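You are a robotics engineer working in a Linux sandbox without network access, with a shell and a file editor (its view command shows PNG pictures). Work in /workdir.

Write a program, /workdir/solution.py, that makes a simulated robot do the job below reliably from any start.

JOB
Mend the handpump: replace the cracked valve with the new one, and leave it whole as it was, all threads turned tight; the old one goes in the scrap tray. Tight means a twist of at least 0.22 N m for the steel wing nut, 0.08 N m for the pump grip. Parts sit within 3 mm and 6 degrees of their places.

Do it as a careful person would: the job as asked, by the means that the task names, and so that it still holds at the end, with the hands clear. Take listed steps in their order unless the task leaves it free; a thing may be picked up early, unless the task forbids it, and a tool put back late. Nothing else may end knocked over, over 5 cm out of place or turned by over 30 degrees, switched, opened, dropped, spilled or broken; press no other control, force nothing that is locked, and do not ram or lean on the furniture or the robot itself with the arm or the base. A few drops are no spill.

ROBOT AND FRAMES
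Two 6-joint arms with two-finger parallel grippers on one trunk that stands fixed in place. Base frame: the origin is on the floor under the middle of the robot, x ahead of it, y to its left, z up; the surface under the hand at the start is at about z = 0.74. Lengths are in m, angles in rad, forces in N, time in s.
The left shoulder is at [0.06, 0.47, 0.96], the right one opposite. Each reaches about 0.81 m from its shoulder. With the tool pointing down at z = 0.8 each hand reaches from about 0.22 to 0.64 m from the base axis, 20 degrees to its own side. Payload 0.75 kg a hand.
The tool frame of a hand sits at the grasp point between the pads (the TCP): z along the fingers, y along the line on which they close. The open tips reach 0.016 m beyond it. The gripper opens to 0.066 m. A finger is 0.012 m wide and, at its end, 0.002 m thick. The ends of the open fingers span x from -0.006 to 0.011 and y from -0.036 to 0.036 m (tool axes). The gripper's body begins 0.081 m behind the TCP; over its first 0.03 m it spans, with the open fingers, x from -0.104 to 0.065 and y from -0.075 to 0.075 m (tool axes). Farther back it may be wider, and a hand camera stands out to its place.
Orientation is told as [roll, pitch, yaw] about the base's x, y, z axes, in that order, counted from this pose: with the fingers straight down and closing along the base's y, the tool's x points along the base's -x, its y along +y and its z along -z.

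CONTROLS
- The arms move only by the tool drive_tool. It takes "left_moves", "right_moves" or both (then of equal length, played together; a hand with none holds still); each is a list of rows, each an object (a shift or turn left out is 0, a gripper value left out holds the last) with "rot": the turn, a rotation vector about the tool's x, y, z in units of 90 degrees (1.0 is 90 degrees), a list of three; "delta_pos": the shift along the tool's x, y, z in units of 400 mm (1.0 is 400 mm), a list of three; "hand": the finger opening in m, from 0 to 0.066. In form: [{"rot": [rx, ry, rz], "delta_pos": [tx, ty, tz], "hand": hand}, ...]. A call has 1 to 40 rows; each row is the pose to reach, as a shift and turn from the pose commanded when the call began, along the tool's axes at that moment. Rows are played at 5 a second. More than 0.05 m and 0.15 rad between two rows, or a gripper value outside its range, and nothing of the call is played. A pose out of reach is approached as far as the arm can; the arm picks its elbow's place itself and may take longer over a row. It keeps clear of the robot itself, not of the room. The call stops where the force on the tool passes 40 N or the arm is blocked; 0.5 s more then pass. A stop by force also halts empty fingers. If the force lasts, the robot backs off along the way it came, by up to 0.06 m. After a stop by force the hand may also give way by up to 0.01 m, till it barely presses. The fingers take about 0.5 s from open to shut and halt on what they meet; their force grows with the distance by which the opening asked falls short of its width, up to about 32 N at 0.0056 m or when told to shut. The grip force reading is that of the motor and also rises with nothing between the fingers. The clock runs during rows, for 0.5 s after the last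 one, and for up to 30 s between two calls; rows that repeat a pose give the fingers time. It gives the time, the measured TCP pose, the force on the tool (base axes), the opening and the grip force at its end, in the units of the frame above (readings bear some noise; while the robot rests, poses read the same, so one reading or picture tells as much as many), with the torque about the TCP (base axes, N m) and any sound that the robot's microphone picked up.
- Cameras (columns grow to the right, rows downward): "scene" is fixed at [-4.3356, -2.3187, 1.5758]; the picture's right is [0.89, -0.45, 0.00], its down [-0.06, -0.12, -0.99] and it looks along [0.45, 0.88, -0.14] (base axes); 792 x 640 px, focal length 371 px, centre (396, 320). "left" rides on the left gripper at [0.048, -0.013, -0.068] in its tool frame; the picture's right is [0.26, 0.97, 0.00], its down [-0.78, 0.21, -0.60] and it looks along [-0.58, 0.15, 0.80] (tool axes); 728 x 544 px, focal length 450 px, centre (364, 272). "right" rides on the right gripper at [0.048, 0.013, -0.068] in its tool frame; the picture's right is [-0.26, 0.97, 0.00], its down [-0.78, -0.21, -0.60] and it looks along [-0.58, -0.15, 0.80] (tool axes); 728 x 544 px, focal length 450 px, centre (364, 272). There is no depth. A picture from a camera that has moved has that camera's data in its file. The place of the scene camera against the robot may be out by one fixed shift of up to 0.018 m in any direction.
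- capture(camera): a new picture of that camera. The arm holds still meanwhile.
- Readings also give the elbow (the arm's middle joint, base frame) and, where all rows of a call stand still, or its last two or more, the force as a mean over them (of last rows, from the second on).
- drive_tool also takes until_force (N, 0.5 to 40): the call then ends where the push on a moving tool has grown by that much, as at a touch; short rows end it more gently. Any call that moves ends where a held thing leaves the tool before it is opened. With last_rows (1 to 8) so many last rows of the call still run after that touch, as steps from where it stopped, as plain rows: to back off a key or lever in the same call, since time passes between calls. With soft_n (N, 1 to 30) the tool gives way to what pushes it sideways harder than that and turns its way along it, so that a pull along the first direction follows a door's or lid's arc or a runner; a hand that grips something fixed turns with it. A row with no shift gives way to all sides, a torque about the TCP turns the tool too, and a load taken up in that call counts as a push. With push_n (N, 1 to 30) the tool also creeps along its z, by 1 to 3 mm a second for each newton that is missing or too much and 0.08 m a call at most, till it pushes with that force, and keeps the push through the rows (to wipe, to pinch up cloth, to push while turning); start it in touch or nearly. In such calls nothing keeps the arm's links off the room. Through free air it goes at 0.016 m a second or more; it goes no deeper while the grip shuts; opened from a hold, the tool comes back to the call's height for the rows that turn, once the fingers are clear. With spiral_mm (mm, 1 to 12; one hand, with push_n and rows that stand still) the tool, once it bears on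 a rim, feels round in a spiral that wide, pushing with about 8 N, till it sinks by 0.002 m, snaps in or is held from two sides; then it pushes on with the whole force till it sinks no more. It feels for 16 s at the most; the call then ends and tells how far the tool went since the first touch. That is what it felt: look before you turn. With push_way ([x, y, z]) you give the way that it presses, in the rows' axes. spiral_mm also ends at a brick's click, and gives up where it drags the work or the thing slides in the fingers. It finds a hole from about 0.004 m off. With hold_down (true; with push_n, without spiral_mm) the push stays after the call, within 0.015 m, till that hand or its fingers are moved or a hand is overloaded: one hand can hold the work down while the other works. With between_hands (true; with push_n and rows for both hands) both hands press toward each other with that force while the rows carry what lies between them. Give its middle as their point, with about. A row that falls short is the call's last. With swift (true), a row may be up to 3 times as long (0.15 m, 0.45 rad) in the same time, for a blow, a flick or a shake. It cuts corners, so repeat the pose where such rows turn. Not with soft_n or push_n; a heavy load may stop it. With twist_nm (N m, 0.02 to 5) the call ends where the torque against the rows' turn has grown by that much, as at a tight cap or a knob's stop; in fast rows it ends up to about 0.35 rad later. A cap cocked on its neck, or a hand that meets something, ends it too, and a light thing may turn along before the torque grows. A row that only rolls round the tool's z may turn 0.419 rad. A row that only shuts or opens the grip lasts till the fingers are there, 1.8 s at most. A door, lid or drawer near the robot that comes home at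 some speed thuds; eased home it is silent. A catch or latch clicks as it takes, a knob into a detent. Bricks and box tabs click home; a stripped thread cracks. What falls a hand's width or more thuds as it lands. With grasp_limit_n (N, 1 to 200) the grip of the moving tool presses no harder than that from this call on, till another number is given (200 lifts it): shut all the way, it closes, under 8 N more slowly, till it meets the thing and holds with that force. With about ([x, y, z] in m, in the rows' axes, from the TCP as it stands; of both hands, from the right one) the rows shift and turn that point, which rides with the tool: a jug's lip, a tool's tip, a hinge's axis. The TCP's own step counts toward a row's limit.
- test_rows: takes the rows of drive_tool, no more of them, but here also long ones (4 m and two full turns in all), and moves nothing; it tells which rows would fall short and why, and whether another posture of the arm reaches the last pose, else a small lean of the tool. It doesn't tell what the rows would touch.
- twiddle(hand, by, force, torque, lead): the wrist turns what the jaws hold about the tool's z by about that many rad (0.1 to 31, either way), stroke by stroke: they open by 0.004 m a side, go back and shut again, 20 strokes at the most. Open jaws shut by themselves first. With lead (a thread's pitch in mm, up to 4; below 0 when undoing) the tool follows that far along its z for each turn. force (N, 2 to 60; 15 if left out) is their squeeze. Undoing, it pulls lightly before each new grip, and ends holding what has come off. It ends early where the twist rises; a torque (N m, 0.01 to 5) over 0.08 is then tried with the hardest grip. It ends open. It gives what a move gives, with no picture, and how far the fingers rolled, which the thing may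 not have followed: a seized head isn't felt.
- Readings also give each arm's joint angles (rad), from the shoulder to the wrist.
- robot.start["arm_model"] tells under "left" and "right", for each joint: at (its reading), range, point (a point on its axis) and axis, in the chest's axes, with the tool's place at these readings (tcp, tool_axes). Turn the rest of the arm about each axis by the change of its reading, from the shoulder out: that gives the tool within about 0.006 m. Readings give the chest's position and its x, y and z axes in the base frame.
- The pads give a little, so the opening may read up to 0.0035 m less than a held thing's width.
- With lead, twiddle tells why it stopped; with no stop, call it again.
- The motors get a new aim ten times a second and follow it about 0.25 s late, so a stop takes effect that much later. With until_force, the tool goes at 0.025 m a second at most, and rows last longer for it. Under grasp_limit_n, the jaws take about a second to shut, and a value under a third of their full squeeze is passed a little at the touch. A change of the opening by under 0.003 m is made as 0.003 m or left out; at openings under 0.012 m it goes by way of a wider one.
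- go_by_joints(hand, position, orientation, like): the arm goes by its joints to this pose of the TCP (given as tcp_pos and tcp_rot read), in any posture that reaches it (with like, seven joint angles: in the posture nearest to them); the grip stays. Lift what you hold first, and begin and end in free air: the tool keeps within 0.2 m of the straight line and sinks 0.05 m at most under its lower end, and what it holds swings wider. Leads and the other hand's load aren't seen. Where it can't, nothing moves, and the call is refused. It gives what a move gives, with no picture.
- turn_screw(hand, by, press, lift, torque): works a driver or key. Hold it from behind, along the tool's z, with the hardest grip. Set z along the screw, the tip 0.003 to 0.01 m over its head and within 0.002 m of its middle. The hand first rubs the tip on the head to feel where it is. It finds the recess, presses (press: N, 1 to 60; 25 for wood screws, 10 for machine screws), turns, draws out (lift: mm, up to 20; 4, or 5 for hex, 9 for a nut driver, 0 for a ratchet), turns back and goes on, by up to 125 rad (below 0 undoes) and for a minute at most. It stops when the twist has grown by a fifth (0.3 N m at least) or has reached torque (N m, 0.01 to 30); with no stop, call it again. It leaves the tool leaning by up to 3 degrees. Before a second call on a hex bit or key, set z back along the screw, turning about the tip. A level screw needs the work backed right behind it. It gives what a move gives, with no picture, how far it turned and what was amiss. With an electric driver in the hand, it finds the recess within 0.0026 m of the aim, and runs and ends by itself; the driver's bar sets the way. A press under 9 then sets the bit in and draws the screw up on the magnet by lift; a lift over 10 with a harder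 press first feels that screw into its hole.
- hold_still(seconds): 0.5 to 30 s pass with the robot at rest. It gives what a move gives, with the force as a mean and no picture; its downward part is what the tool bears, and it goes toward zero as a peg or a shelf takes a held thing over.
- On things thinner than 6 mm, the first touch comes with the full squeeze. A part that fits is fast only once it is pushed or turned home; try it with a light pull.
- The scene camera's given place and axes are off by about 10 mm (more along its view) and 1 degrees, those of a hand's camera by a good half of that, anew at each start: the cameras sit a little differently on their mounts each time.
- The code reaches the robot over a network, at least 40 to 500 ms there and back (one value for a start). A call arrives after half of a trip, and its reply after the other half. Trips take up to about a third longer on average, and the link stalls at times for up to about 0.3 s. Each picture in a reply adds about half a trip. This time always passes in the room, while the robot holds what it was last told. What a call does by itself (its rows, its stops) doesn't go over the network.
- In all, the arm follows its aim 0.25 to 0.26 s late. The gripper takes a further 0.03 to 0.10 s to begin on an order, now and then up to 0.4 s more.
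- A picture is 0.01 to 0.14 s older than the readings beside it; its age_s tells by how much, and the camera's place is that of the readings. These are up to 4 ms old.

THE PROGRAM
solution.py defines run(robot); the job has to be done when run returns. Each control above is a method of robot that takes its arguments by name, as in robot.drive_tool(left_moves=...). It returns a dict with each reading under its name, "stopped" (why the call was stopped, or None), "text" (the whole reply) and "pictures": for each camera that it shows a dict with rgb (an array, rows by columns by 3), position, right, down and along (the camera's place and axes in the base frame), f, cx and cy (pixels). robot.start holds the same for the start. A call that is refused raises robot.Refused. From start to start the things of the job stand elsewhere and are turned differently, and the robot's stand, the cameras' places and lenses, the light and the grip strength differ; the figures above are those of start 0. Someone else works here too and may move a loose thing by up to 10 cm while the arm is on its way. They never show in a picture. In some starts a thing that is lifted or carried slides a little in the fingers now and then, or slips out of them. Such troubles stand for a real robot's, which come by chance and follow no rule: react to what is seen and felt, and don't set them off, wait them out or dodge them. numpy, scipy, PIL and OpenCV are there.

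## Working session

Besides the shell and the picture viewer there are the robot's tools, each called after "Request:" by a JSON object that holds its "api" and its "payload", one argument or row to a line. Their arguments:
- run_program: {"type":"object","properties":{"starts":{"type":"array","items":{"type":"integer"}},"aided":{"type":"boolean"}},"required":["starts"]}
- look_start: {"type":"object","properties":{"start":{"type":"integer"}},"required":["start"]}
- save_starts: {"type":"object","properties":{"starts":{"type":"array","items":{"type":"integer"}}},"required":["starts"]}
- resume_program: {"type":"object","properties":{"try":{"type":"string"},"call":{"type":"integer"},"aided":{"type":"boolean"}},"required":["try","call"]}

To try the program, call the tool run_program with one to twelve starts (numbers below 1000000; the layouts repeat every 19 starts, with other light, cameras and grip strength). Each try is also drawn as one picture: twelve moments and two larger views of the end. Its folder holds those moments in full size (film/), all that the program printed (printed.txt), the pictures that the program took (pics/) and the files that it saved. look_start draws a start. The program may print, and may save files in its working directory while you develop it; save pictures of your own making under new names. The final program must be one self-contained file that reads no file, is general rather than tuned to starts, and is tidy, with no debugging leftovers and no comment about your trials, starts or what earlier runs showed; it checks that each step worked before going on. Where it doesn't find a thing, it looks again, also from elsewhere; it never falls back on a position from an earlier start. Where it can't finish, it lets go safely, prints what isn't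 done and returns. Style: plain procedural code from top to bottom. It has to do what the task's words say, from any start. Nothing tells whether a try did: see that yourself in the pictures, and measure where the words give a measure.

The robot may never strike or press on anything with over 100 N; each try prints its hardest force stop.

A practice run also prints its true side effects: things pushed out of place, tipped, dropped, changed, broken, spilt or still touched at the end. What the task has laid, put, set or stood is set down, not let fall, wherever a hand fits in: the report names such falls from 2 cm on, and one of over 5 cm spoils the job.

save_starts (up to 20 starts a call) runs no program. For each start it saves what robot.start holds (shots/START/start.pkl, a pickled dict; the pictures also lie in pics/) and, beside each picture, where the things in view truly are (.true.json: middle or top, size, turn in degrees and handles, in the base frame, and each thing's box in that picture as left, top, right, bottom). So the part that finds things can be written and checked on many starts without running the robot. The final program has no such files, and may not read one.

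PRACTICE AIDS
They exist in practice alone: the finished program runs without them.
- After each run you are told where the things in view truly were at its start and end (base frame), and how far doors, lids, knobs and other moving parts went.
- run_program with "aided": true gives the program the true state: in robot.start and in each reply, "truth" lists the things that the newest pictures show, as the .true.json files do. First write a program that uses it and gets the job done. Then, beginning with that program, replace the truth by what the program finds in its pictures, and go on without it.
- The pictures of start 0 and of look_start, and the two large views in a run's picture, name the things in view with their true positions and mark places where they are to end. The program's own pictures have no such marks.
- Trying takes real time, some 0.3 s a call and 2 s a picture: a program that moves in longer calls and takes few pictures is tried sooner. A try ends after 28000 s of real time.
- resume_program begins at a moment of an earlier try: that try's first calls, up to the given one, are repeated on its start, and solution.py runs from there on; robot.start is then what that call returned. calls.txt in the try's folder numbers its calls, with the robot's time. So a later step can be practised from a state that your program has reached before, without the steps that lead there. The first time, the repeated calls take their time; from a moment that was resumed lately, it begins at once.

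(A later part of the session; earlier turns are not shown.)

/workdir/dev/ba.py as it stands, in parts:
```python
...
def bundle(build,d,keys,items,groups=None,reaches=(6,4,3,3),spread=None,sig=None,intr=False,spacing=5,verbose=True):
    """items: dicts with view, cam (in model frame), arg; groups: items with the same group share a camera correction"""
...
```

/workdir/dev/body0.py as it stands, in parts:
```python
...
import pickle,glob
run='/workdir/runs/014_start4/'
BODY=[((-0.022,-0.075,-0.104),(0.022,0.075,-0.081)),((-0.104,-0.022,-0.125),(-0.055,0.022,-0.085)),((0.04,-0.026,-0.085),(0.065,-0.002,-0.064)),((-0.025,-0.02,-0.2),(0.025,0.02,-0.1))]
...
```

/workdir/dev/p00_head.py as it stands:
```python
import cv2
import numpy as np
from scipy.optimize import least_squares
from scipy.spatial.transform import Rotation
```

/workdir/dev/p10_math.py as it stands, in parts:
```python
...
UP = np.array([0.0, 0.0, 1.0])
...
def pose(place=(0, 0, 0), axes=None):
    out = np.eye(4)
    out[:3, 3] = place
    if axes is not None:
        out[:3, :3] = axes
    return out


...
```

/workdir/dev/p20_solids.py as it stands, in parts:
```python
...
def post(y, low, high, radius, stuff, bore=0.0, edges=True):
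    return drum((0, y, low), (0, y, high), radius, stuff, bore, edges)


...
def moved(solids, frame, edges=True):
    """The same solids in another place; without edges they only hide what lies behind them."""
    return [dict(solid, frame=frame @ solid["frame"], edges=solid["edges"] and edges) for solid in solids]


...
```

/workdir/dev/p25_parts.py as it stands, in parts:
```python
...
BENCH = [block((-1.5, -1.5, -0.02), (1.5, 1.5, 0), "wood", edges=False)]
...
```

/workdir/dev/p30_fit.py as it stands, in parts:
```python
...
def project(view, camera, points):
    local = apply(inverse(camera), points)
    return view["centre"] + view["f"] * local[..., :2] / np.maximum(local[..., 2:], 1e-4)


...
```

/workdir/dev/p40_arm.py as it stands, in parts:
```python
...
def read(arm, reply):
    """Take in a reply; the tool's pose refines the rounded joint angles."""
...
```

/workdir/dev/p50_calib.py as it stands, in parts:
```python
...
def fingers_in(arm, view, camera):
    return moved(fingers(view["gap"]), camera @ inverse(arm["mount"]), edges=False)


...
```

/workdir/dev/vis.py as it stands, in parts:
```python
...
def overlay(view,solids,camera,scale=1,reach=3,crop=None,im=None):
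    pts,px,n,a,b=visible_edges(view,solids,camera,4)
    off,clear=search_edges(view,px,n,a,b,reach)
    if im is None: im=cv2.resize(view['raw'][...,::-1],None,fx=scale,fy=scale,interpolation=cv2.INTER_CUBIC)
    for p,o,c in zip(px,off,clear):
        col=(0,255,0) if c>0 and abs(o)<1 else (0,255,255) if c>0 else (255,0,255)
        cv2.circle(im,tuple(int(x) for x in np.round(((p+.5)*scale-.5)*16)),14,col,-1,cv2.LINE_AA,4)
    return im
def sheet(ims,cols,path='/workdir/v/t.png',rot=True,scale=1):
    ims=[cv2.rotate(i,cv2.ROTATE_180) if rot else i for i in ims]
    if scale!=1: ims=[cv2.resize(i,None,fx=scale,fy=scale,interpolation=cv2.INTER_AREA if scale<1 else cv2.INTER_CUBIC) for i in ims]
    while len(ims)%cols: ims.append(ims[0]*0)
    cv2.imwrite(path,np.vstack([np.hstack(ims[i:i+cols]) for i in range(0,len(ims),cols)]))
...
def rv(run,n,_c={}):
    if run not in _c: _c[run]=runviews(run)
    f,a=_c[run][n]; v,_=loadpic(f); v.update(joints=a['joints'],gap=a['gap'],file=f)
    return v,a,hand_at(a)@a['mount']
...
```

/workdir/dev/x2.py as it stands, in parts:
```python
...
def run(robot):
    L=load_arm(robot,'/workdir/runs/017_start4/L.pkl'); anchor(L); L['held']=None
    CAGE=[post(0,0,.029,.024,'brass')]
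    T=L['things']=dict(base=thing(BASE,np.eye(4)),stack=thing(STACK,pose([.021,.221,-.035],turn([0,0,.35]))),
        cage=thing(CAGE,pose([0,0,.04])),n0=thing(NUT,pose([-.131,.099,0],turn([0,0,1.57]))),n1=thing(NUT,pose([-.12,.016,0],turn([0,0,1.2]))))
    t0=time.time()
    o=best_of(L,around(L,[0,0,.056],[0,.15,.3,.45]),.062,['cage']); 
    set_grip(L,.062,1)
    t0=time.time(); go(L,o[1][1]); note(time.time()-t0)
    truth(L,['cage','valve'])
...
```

View /workdir/v/t.png

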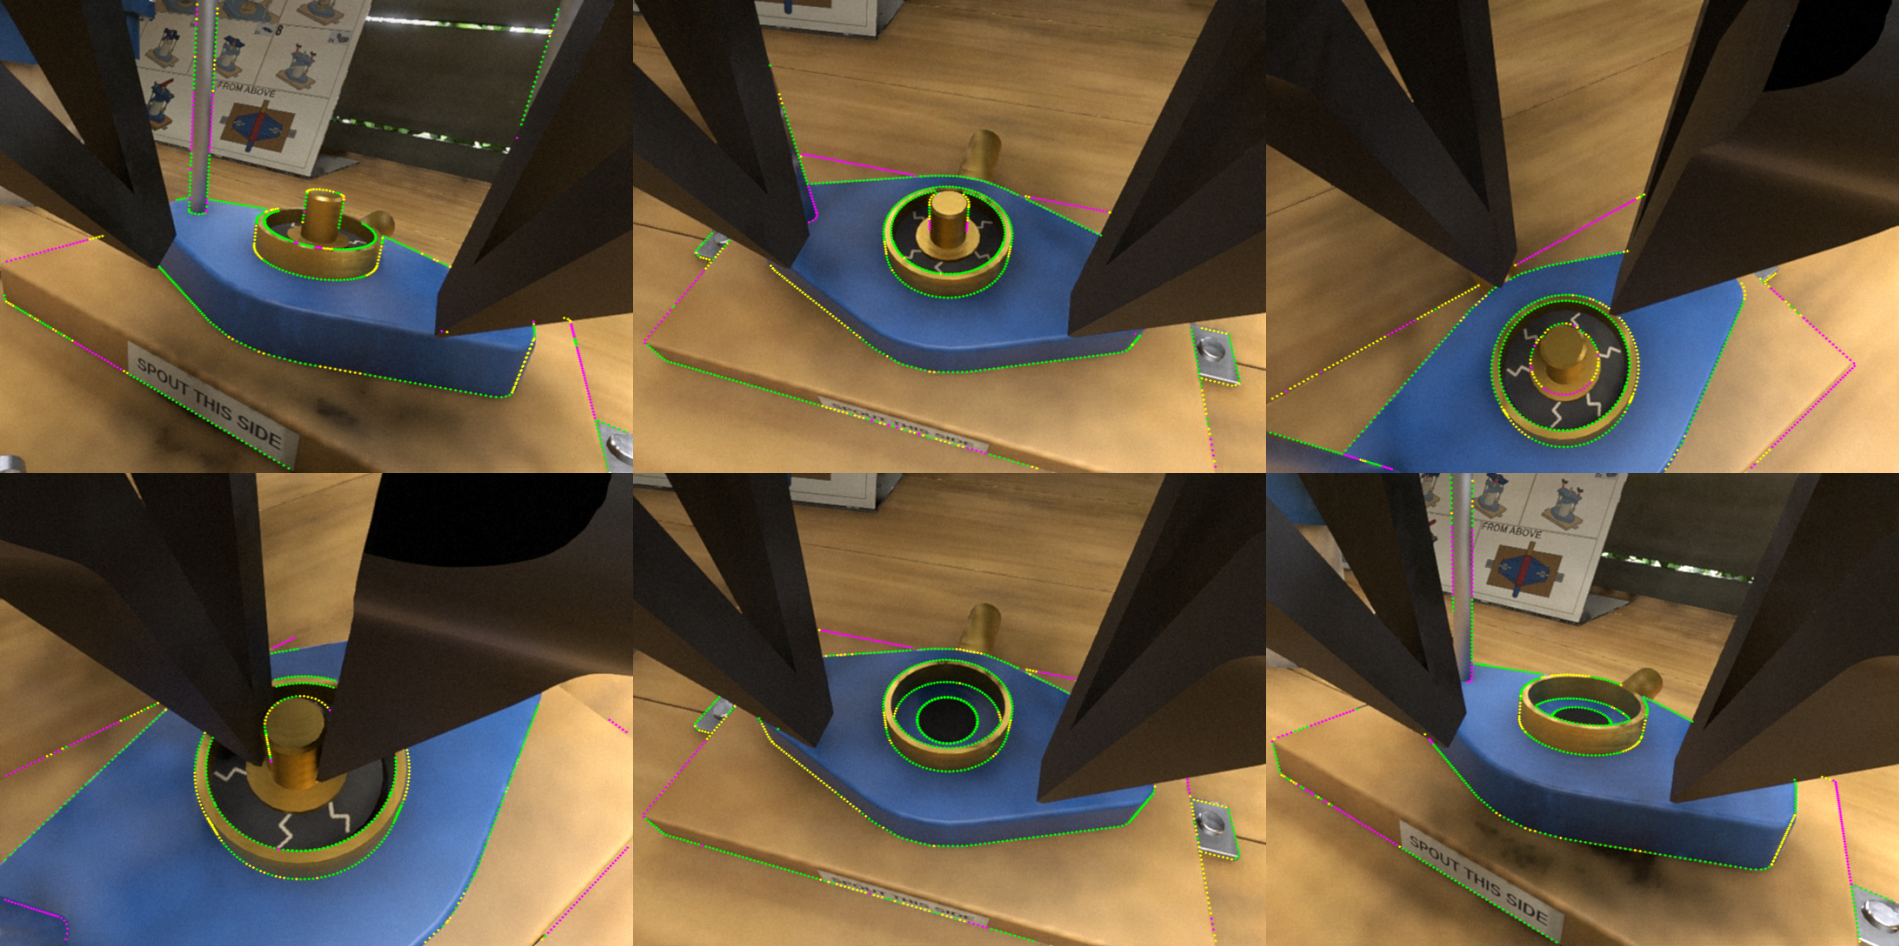

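```bash
cd /workdir/dev; cat > m2.py <<'E'
from vis import *
from ba import *
def valve(d,stuff): return [post(0,0,d['vt'],d['vr'],stuff),post(0,d['vt'],d['wt'],d['wr'],'brass'),post(0,d['wt'],d['st'],d['sr'],'brass')]
def build(d,arg):
    return moved(valve(d,arg['s']),pose([d[arg['k']+'x'],d[arg['k']+'y'],0]))+BENCH+arg['f']
d=dict(vt=.004,vr=.0205,wt=.006,wr=.011,sr=.0065,st=.0225,ax=-.11,ay=-.14,bx=-.194,by=-.251)
items=[]
for n in (11,12,13):
    v,a,c=rv('019_start4',n); items.append(dict(view=v,cam=c,arg=dict(s='black' if n<13 else 'leather',k='a' if n<13 else 'b',f=fingers_in(a,v,c))))
d,acc=bundle(build,d,list(d),items,reaches=(10,6,4,3,3),spread=[.003]*3+[.0003]*3,sig=dict(vt=.0005,wt=.0005,st=.0005),spacing=3)
print(acc*[57,57,57,1000,1000,1000])
ims=[overlay(i['view'],build(d,i['arg']),i['cam'],scale=3) for i in items]
def cropat(im,v,c,p,s=3,w=300):
    q=(project(v,c,np.array(p,float))*s).astype(int); im=cv2.copyMakeBorder(im,w,w,w,w,0); return im[q[1]:q[1]+2*w,q[0]:q[0]+2*w]
ims=[cropat(im,i['view'],i['cam'],[d[i['arg']['k']+'x'],d[i['arg']['k']+'y'],.008]) for im,i in zip(ims,items)]
def cage(d): return [post(0,0,d['f0'],d['sp'],'brass'),post(0,d['f0'],d['f1'],d['fr'],'brass'),post(0,d['f1'],d['l0'],d['pr'],'brass',edges=False),post(0,d['l0'],d['l1'],d['fr'],'brass')]
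def build2(d,arg): return moved(cage(d),pose([d['x'],d['y'],0]))+BENCH+arg['f']
e=dict(f0=.005,f1=.009,sp=.02,fr=.024,pr=.02,l0=.025,l1=.0275,x=-.202,y=.16)
it2=[]
for n in (4,5):
    v,a,c=rv('019_start4',n); it2.append(dict(view=v,cam=c,arg=dict(f=fingers_in(a,v,c))))
e,acc=bundle(build2,e,[k for k in e if k!='pr'],it2,reaches=(10,6,4,3,3),spread=[.003]*3+[.0003]*3,sig=dict(f0=.0005,f1=.0005,l0=.0005,l1=.0005),spacing=3)
ims+=[cropat(overlay(i['view'],build2(e,i['arg']),i['cam'],scale=3),i['view'],i['cam'],[e['x'],e['y'],.015]) for i in it2]
sheet(ims,3)
E
python m2.py
```

```text
10 n 702 median 0.358 in1 0.835 intr 
6 n 699 median 0.272 in1 0.845 intr 
4 n 695 median 0.235 in1 0.855 intr 
3 n 666 median 0.203 in1 0.889 intr 
3 n 666 median 0.196 in1 0.889 intr 
vt=0.00359(0.08), vr=0.02029(0.06), wt=0.00559(0.14), wr=0.01190(0.06), sr=0.00688(0.05), st=0.02227(0.12), ax=-0.10955(0.42), ay=-0.14107(0.37), bx=-0.19337(0.51), by=-0.25256(0.55)
[[-0.0907  0.0433  0.0099  0.0814  0.0878  0.1205]
 [ 0.0163 -0.0682 -0.0587 -0.0543 -0.0844 -0.1363]
 [ 0.0775 -0.0073 -0.0473  0.0064 -0.0575  0.0156]]
10 n 392 median 0.535 in1 0.801 intr 
6 n 386 median 0.371 in1 0.839 intr 
4 n 388 median 0.278 in1 0.843 intr 
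3 n 385 median 0.27 in1 0.844 intr 
3 n 385 median 0.273 in1 0.847 intr 
f0=0.00471(0.25), f1=0.00912(0.28), sp=0.01827(0.41), fr=0.02399(0.07), l0=0.02495(0.24), l1=0.02693(0.25), x=-0.20203(0.37), y=0.16021(0.36)
```

View /workdir/v/t.png

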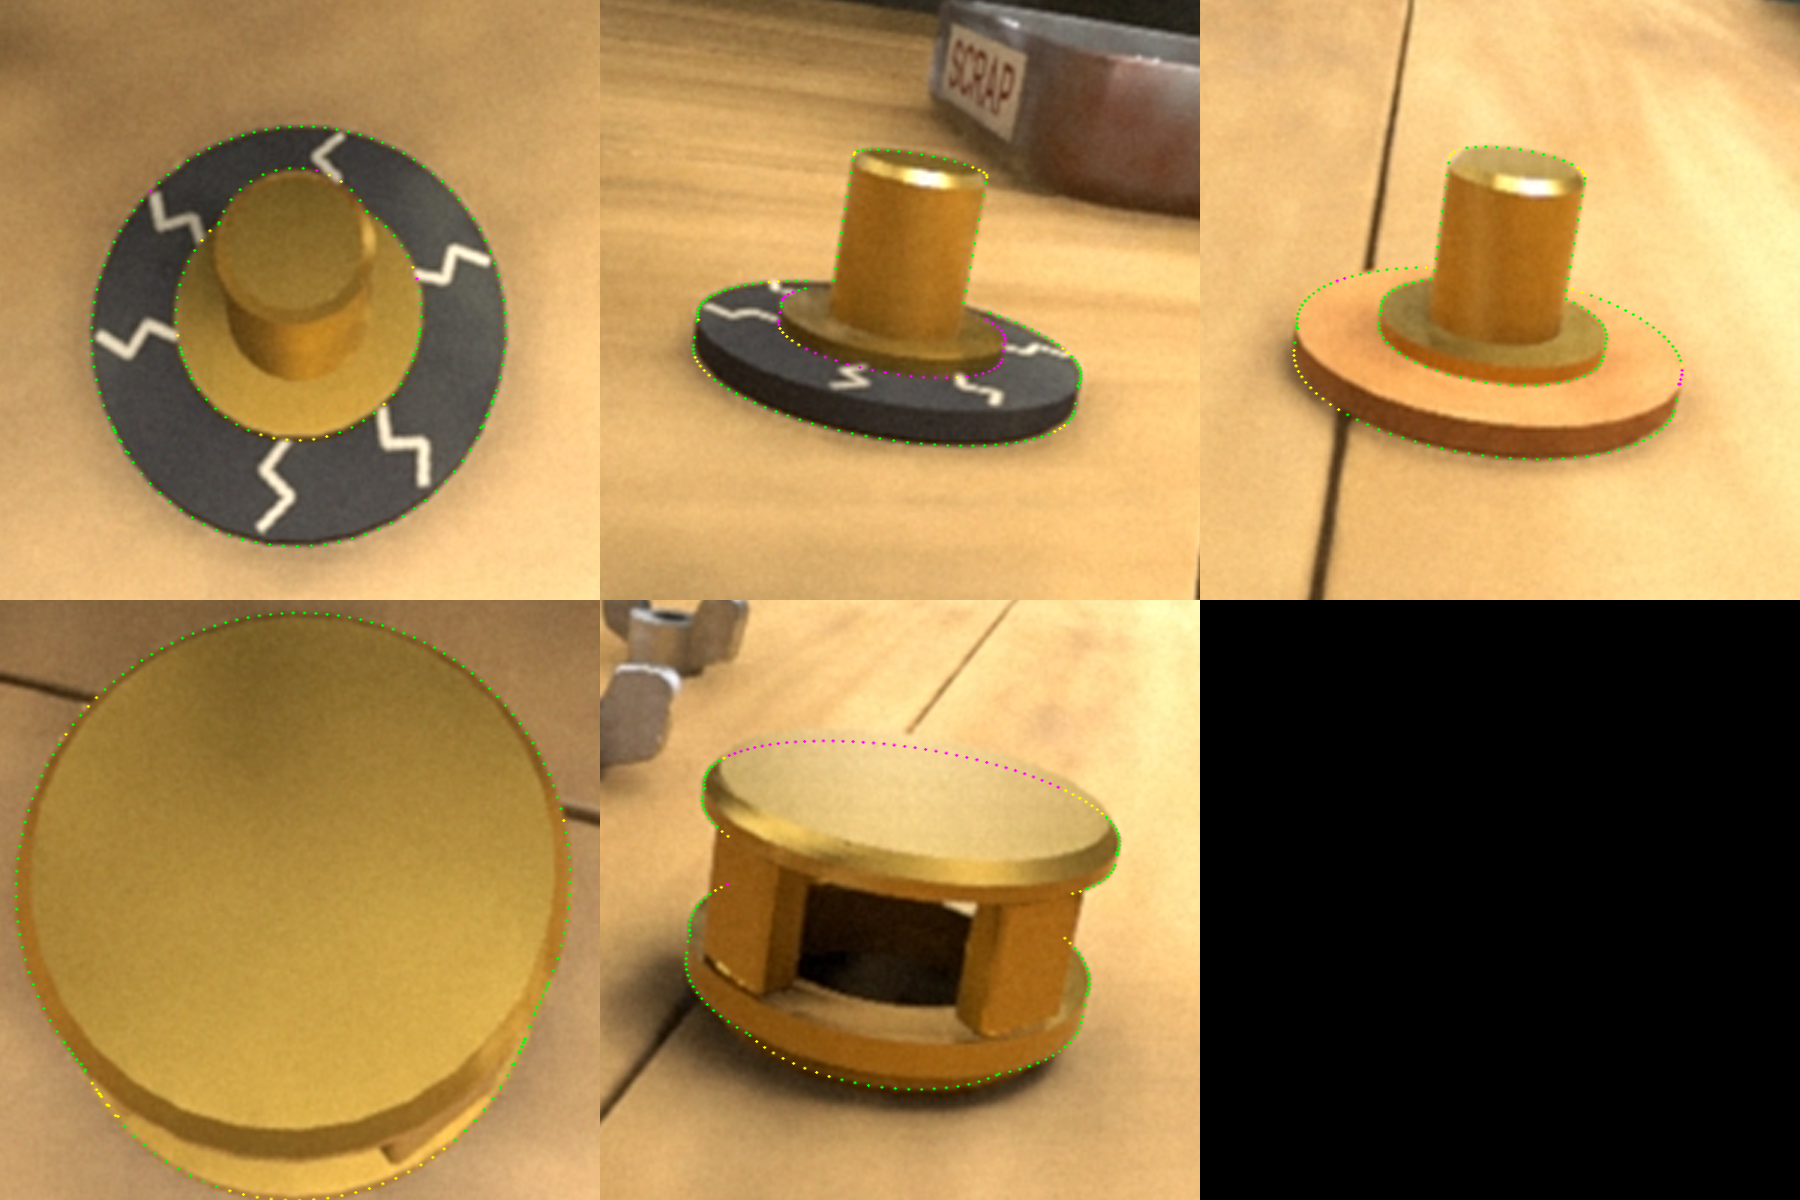

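```bash
cd /workdir/runs; grep -n -A45 "^offsets" 007_start4/log.txt | cut -c1-190; cat ../dev/e3.py | head -30
```

```text
33:offsets [ 0.01  0.18 -0.07 -4.63  0.72  3.84] [ 0.01  0.3  -0.11 -1.16  0.36  0.96  0.59 -0.28 -0.14  0.02 -0.04  0.02  0.9   0.49 -0.02  1.4  -0.31  0.14]
34-   . l t=49.9 n=6 p=[ -0.79  58.84 259.33] gap=66.0 F=[-4.   0.5 -0.6] T=[-0.04 -0.04 -0.04] lag=[-0.57 -0.29 -1.32  0.07  0.44  0.33]  
35-   . l t=50.8 n=1 p=[  0.57  60.16 260.07] gap=66.0 F=[-4.2  0.8 -1.6] T=[ 0.   -0.01  0.03] lag=[-0.38 -0.6  -0.82  0.01 -0.02 -0.17]  
36-   . l t=51.7 n=1 p=[  2.09  60.55 259.81] gap=66.0 F=[ 4.6  0.  -0.3] T=[-0.01 -0.02  0.  ] lag=[ 0.1  -1.59 -0.04 -0.18 -0.07 -0.19]  
37-   . l t=52.5 n=1 p=[  1.24  61.6  259.24] gap=66.0 F=[ 5.7 -1.   1.1] T=[-0.03 -0.03  0.01] lag=[ 0.23 -1.72  0.02  0.03 -0.06 -0.2 ]  
38-   . l t=53.4 n=1 p=[ -0.66  60.65 259.26] gap=66.0 F=[5.5 0.2 0.5] T=[0.01 0.06 0.01] lag=[ 0.21 -1.53 -0.37  0.31  0.13 -0.23]  
39-   . l t=54.3 n=1 p=[ -1.59  59.97 259.11] gap=66.0 F=[-1.9 -0.6 -0.6] T=[ 0.01 -0.03  0.01] lag=[ 0.15 -0.69 -1.12  0.29  0.25 -0.27]  
40-   . l t=55.3 n=1 p=[ -0.33  59.31 261.12] gap=66.0 F=[-2.8 -0.6 -0.7] T=[0.05 0.04 0.02] lag=[-0.29 -0.59 -1.03  0.26  0.19 -0.22]  
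41-   . l t=56.1 n=1 p=[ -0.26  59.26 261.38] gap=66.0 F=[-4.6  0.4 -0.8] T=[ 0.01 -0.02  0.05] lag=[-0.36 -0.47 -1.    0.25  0.18 -0.22]  
42-   . l t=57.0 n=1 p=[  0.32  59.13 261.17] gap=66.0 F=[-1.  -0.2  1.4] T=[0.03 0.04 0.02] lag=[-0.41 -0.42 -0.44  0.22  0.08 -0.2 ]  
43-   . l t=57.9 n=1 p=[ -0.07  60.23 259.76] gap=66.0 F=[-2.4  0.1 -1.1] T=[-0.05 -0.06  0.02] lag=[-0.35 -0.54 -0.35 -0.01 -0.13  0.29]  
44-settle True
45-   . l t=59.5 n=4 p=[  0.36  60.34 231.19] gap=66.0 F=[1.1 0.2 1.5] T=[ 0.04  0.01 -0.04] lag=[ 0.37 -0.36 -0.09 -0.18 -0.16  0.43]  
46-   . l t=60.3 n=1 p=[  0.17  60.34 230.23] gap=66.0 F=[ 0.2 -0.1  1.9] T=[ 0.03  0.05 -0.07] lag=[ 0.43 -0.29 -0.2  -0.19  0.02  0.47]  
47-settle True
48-   . l t=61.7 n=3 p=[  0.47  60.12 220.45] gap=66.0 F=[0.5 0.4 2.2] T=[ 0.03  0.06 -0.01] lag=[ 0.36 -0.45 -0.11 -0.2  -0.09  0.44]  
49-   . l t=62.5 n=1 p=[  0.58  60.57 220.14] gap=66.0 F=[-0.3  0.1  0.9] T=[-0.04  0.01 -0.05] lag=[ 0.31 -0.46 -0.09  0.09 -0.04  0.2 ]  
50-   . l t=63.4 n=1 p=[ -0.04  59.16 219.74] gap=66.0 F=[0.1 0.5 0.9] T=[ 0.01 -0.06  0.07] lag=[ 0.3  -0.52 -0.08  0.09  0.07 -0.46]  
51-   . l t=64.3 n=1 p=[ -1.17  60.2  218.36] gap=66.0 F=[4.9 0.1 0. ] T=[0.03 0.07 0.04] lag=[ 0.3  -1.3  -0.34 -0.    0.09 -0.14]  
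52-   . l t=65.2 n=1 p=[ -1.91  60.19 218.52] gap=66.0 F=[-0.5  0.  -1.6] T=[ 0.03 -0.04 -0.02] lag=[-0.11 -1.32 -1.    0.22 -0.12  0.47]  
53-   . l t=66.0 n=1 p=[ -0.35  58.76 219.36] gap=66.0 F=[-0.4 -0.4 -1.5] T=[ 0.01  0.01 -0.08] lag=[-0.15 -1.32 -1.03 -0.08 -0.12  0.2 ]  
54-   . l t=66.9 n=1 p=[ -0.08  59.69 220.28] gap=66.0 F=[-0.7  0.2 -1.6] T=[-0.04  0.    0.06] lag=[-0.19 -1.33 -0.89 -0.2  -0.16 -0.26]  
55-settle True
56-picture 11 left t=66.9
57-sight 0.7 146 off [-0.64  0.1   1.1 ] 0.25
def run(robot):
    L=Arm(robot,'left'); Rr=Arm(robot,'right')
    Rr.joints([0.3,-0.47,1.1],tool(0,0))
    out=[]
    def goq(q,hold=1,tag='',n=1):
        q0=IK(L.p,L.R); poses=[FK(q0+(q-q0)*(i+1)/n) for i in range(n)]+[FK(q)]*hold
        r=robot.drive_tool(left_moves=L.rows(poses)); L.p,L.R=poses[-1]; L.r=r
        out.append((tag,q.copy(),IK(*L.meas()),r['time_s'],r['left_ft_force'],r['left_wrist_torque'],r['left_joint angles']))
    for k,(p,R) in enumerate([([0.45,0.1,1.03],tool(-0.7,0.3)),([0.36,0.3,0.9],tool(-0.1,1.2))]):
        L.joints(p,R); q=IK(L.p,L.R)
        for s,n in ((1,8),(-1,14),(1,12)):
            for i in range(n):
                q=q+s*np.radians(.15); goq(q,tag=f'step{k}',hold=0)
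        for i in range(3): goq(q,hold=5,tag=f'rest{k}')
        for i in range(3):
            for s in (-1,1):
                q=q+s*np.radians(3); goq(q,hold=1,n=(2,4,10)[i],tag=f'big{k}')
        for i in range(2):
            L.joints(*FK(q+np.radians(.1*i))); r=L.r
            out.append(('gbj',q+np.radians(.1*i),IK(*L.meas()),r['time_s'],r['left_ft_force'],r['left_wrist_torque'],r['left_joint angles']))
    pickle.dump(out,open('out.pkl','wb'))
```

```bash
cd /workdir/dev; cat > m3.py <<'E'
from vis import *
import re
ims=[]
def cropat(im,v,c,p,s=3,w=240):
    q=(project(v,c,np.array(p,float))*s).astype(int); im=cv2.copyMakeBorder(im,w,w,w,w,0); return im[q[1]:q[1]+2*w,q[0]:q[0]+2*w]
for run in ['008_start4','009_start4','010_start4','011_start4','012_start4','013_start4','014_start4','015_start4','016_start4','017_start4']:
    log=open(f'/workdir/runs/{run}/log.txt').read()
    for m in re.finditer(r'picture (\d+) \(truth\)\n((?:      TRUTH.*\n)*)',log):
        n=int(m.group(1))
        try: v,a,c=rv(run,n)
        except Exception as e: continue
        for t in re.finditer(r'TRUTH steel wing nut \[(.*?)\] yaw (\S+) tilt (\S+) \[(.*?)\] \[(.*?)\]',m.group(2)):
            p=np.array(eval(t.group(1)))-[.49,.3,.74]; px=project(v,c,p); d=np.linalg.norm(p-c[:3,3])
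            if (px>60).all() and (px<v['size']-60).all() and d<.2 and 'left' in v['file']:
                s=d/.04
                im=cropat(cv2.resize(v['raw'][...,::-1],None,fx=s,fy=s,interpolation=cv2.INTER_CUBIC),v,c,p,s,158)
                im=cv2.rotate(im,cv2.ROTATE_180); cv2.putText(im,f'{run[:3]}/{n} {t.group(2)}',(3,14),0,.5,(255,255,0),1); ims.append(im); size=t.group(5)
print(len(ims),size)
sheet(ims[::max(1,len(ims)//30)][:36],6,rot=False)
E
python m3.py
```

```text
59 0.042, 0.018, 0.022
```

View /workdir/v/t.png

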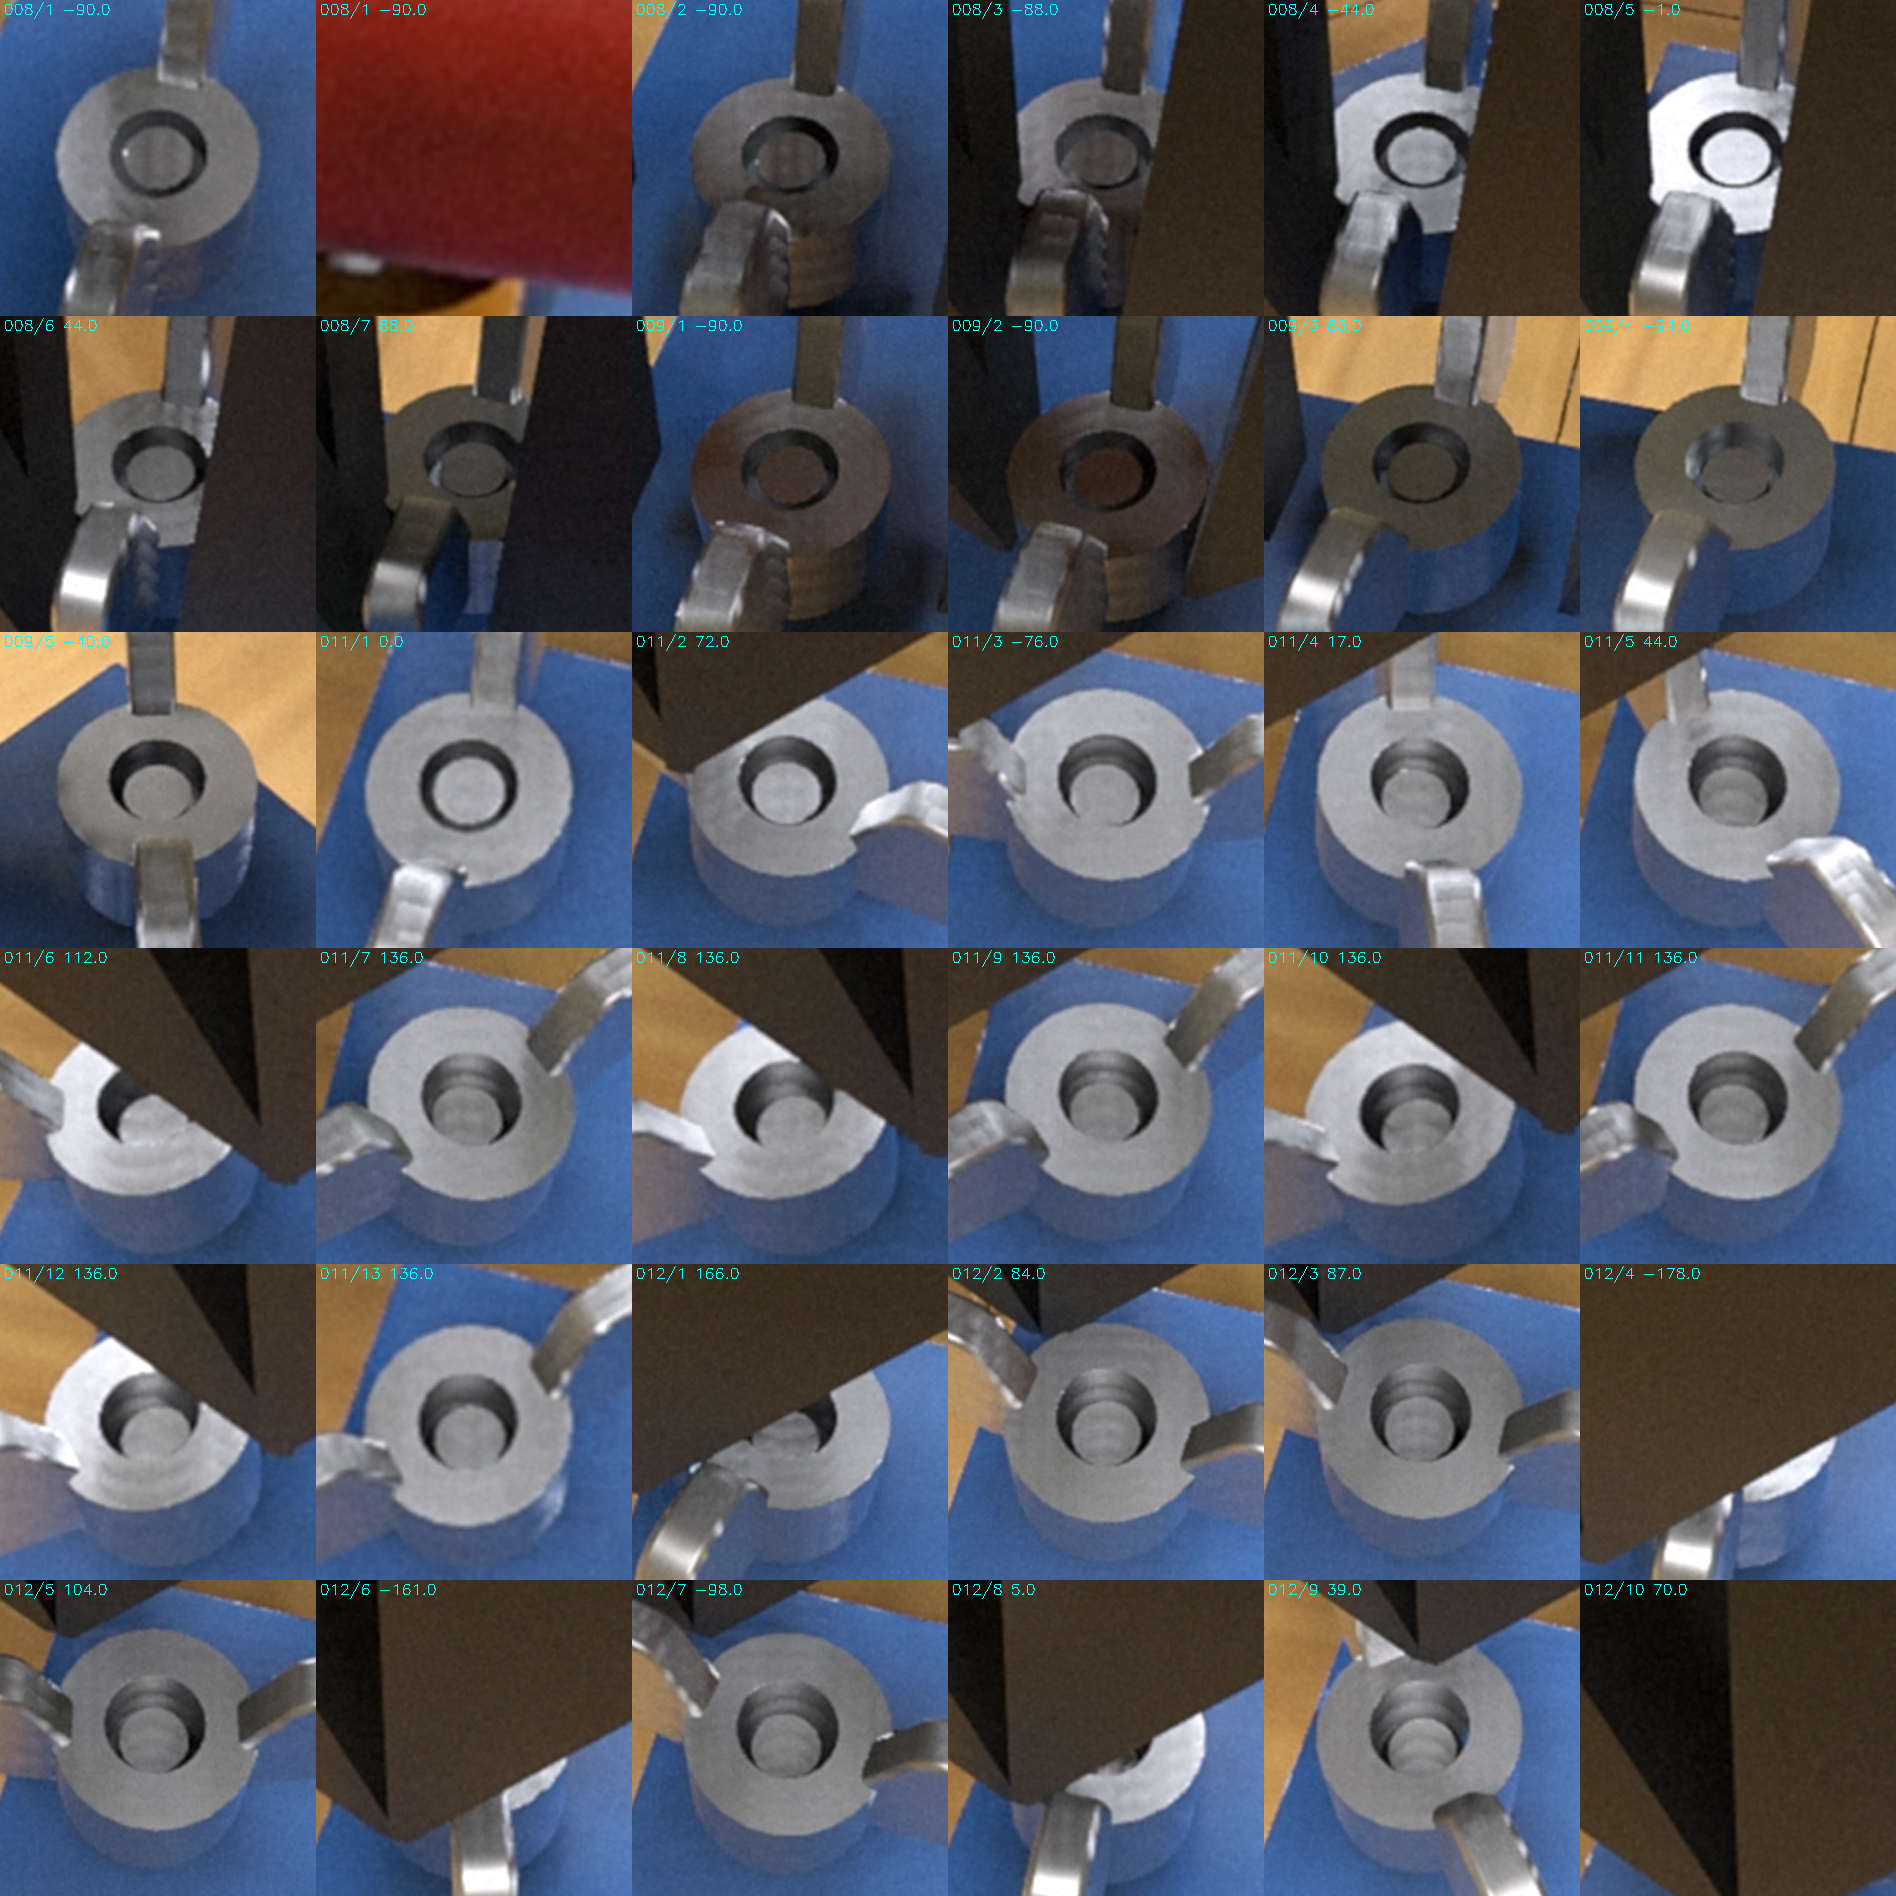

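```bash
cd /workdir/dev; cat > m4.py <<'E'
from vis import *
v,a,c=rv('019_start4',5)
# rectify onto the wing plane of each parked nut
ims=[]
for p,yaw in (((.359-.49,.099,0),0.),((.37-.49,.016,0),158.)):
    d=np.array([np.cos(np.radians(yaw)),np.sin(np.radians(yaw)),0])
    u,z=np.meshgrid(np.linspace(-.03,.03,900),np.linspace(.03,-.01,600))
    P=np.array(p)+u[...,None]*d+z[...,None]*UP
    m=project(v,c,P).astype(np.float32)
    im=cv2.remap(v['raw'][...,::-1],m,None,cv2.INTER_CUBIC)
    for k in range(0,900,75): cv2.line(im,(k,0),(k,599),(0,255,0) if k==450 else (90,140,90),1)
    for k in range(0,600,75): cv2.line(im,(0,k),(899,k),(0,255,0) if k==450 else (90,140,90),1)
    ims.append(im)
sheet(ims,2,rot=False)
E
python m4.py
```

```text
(no output)
```

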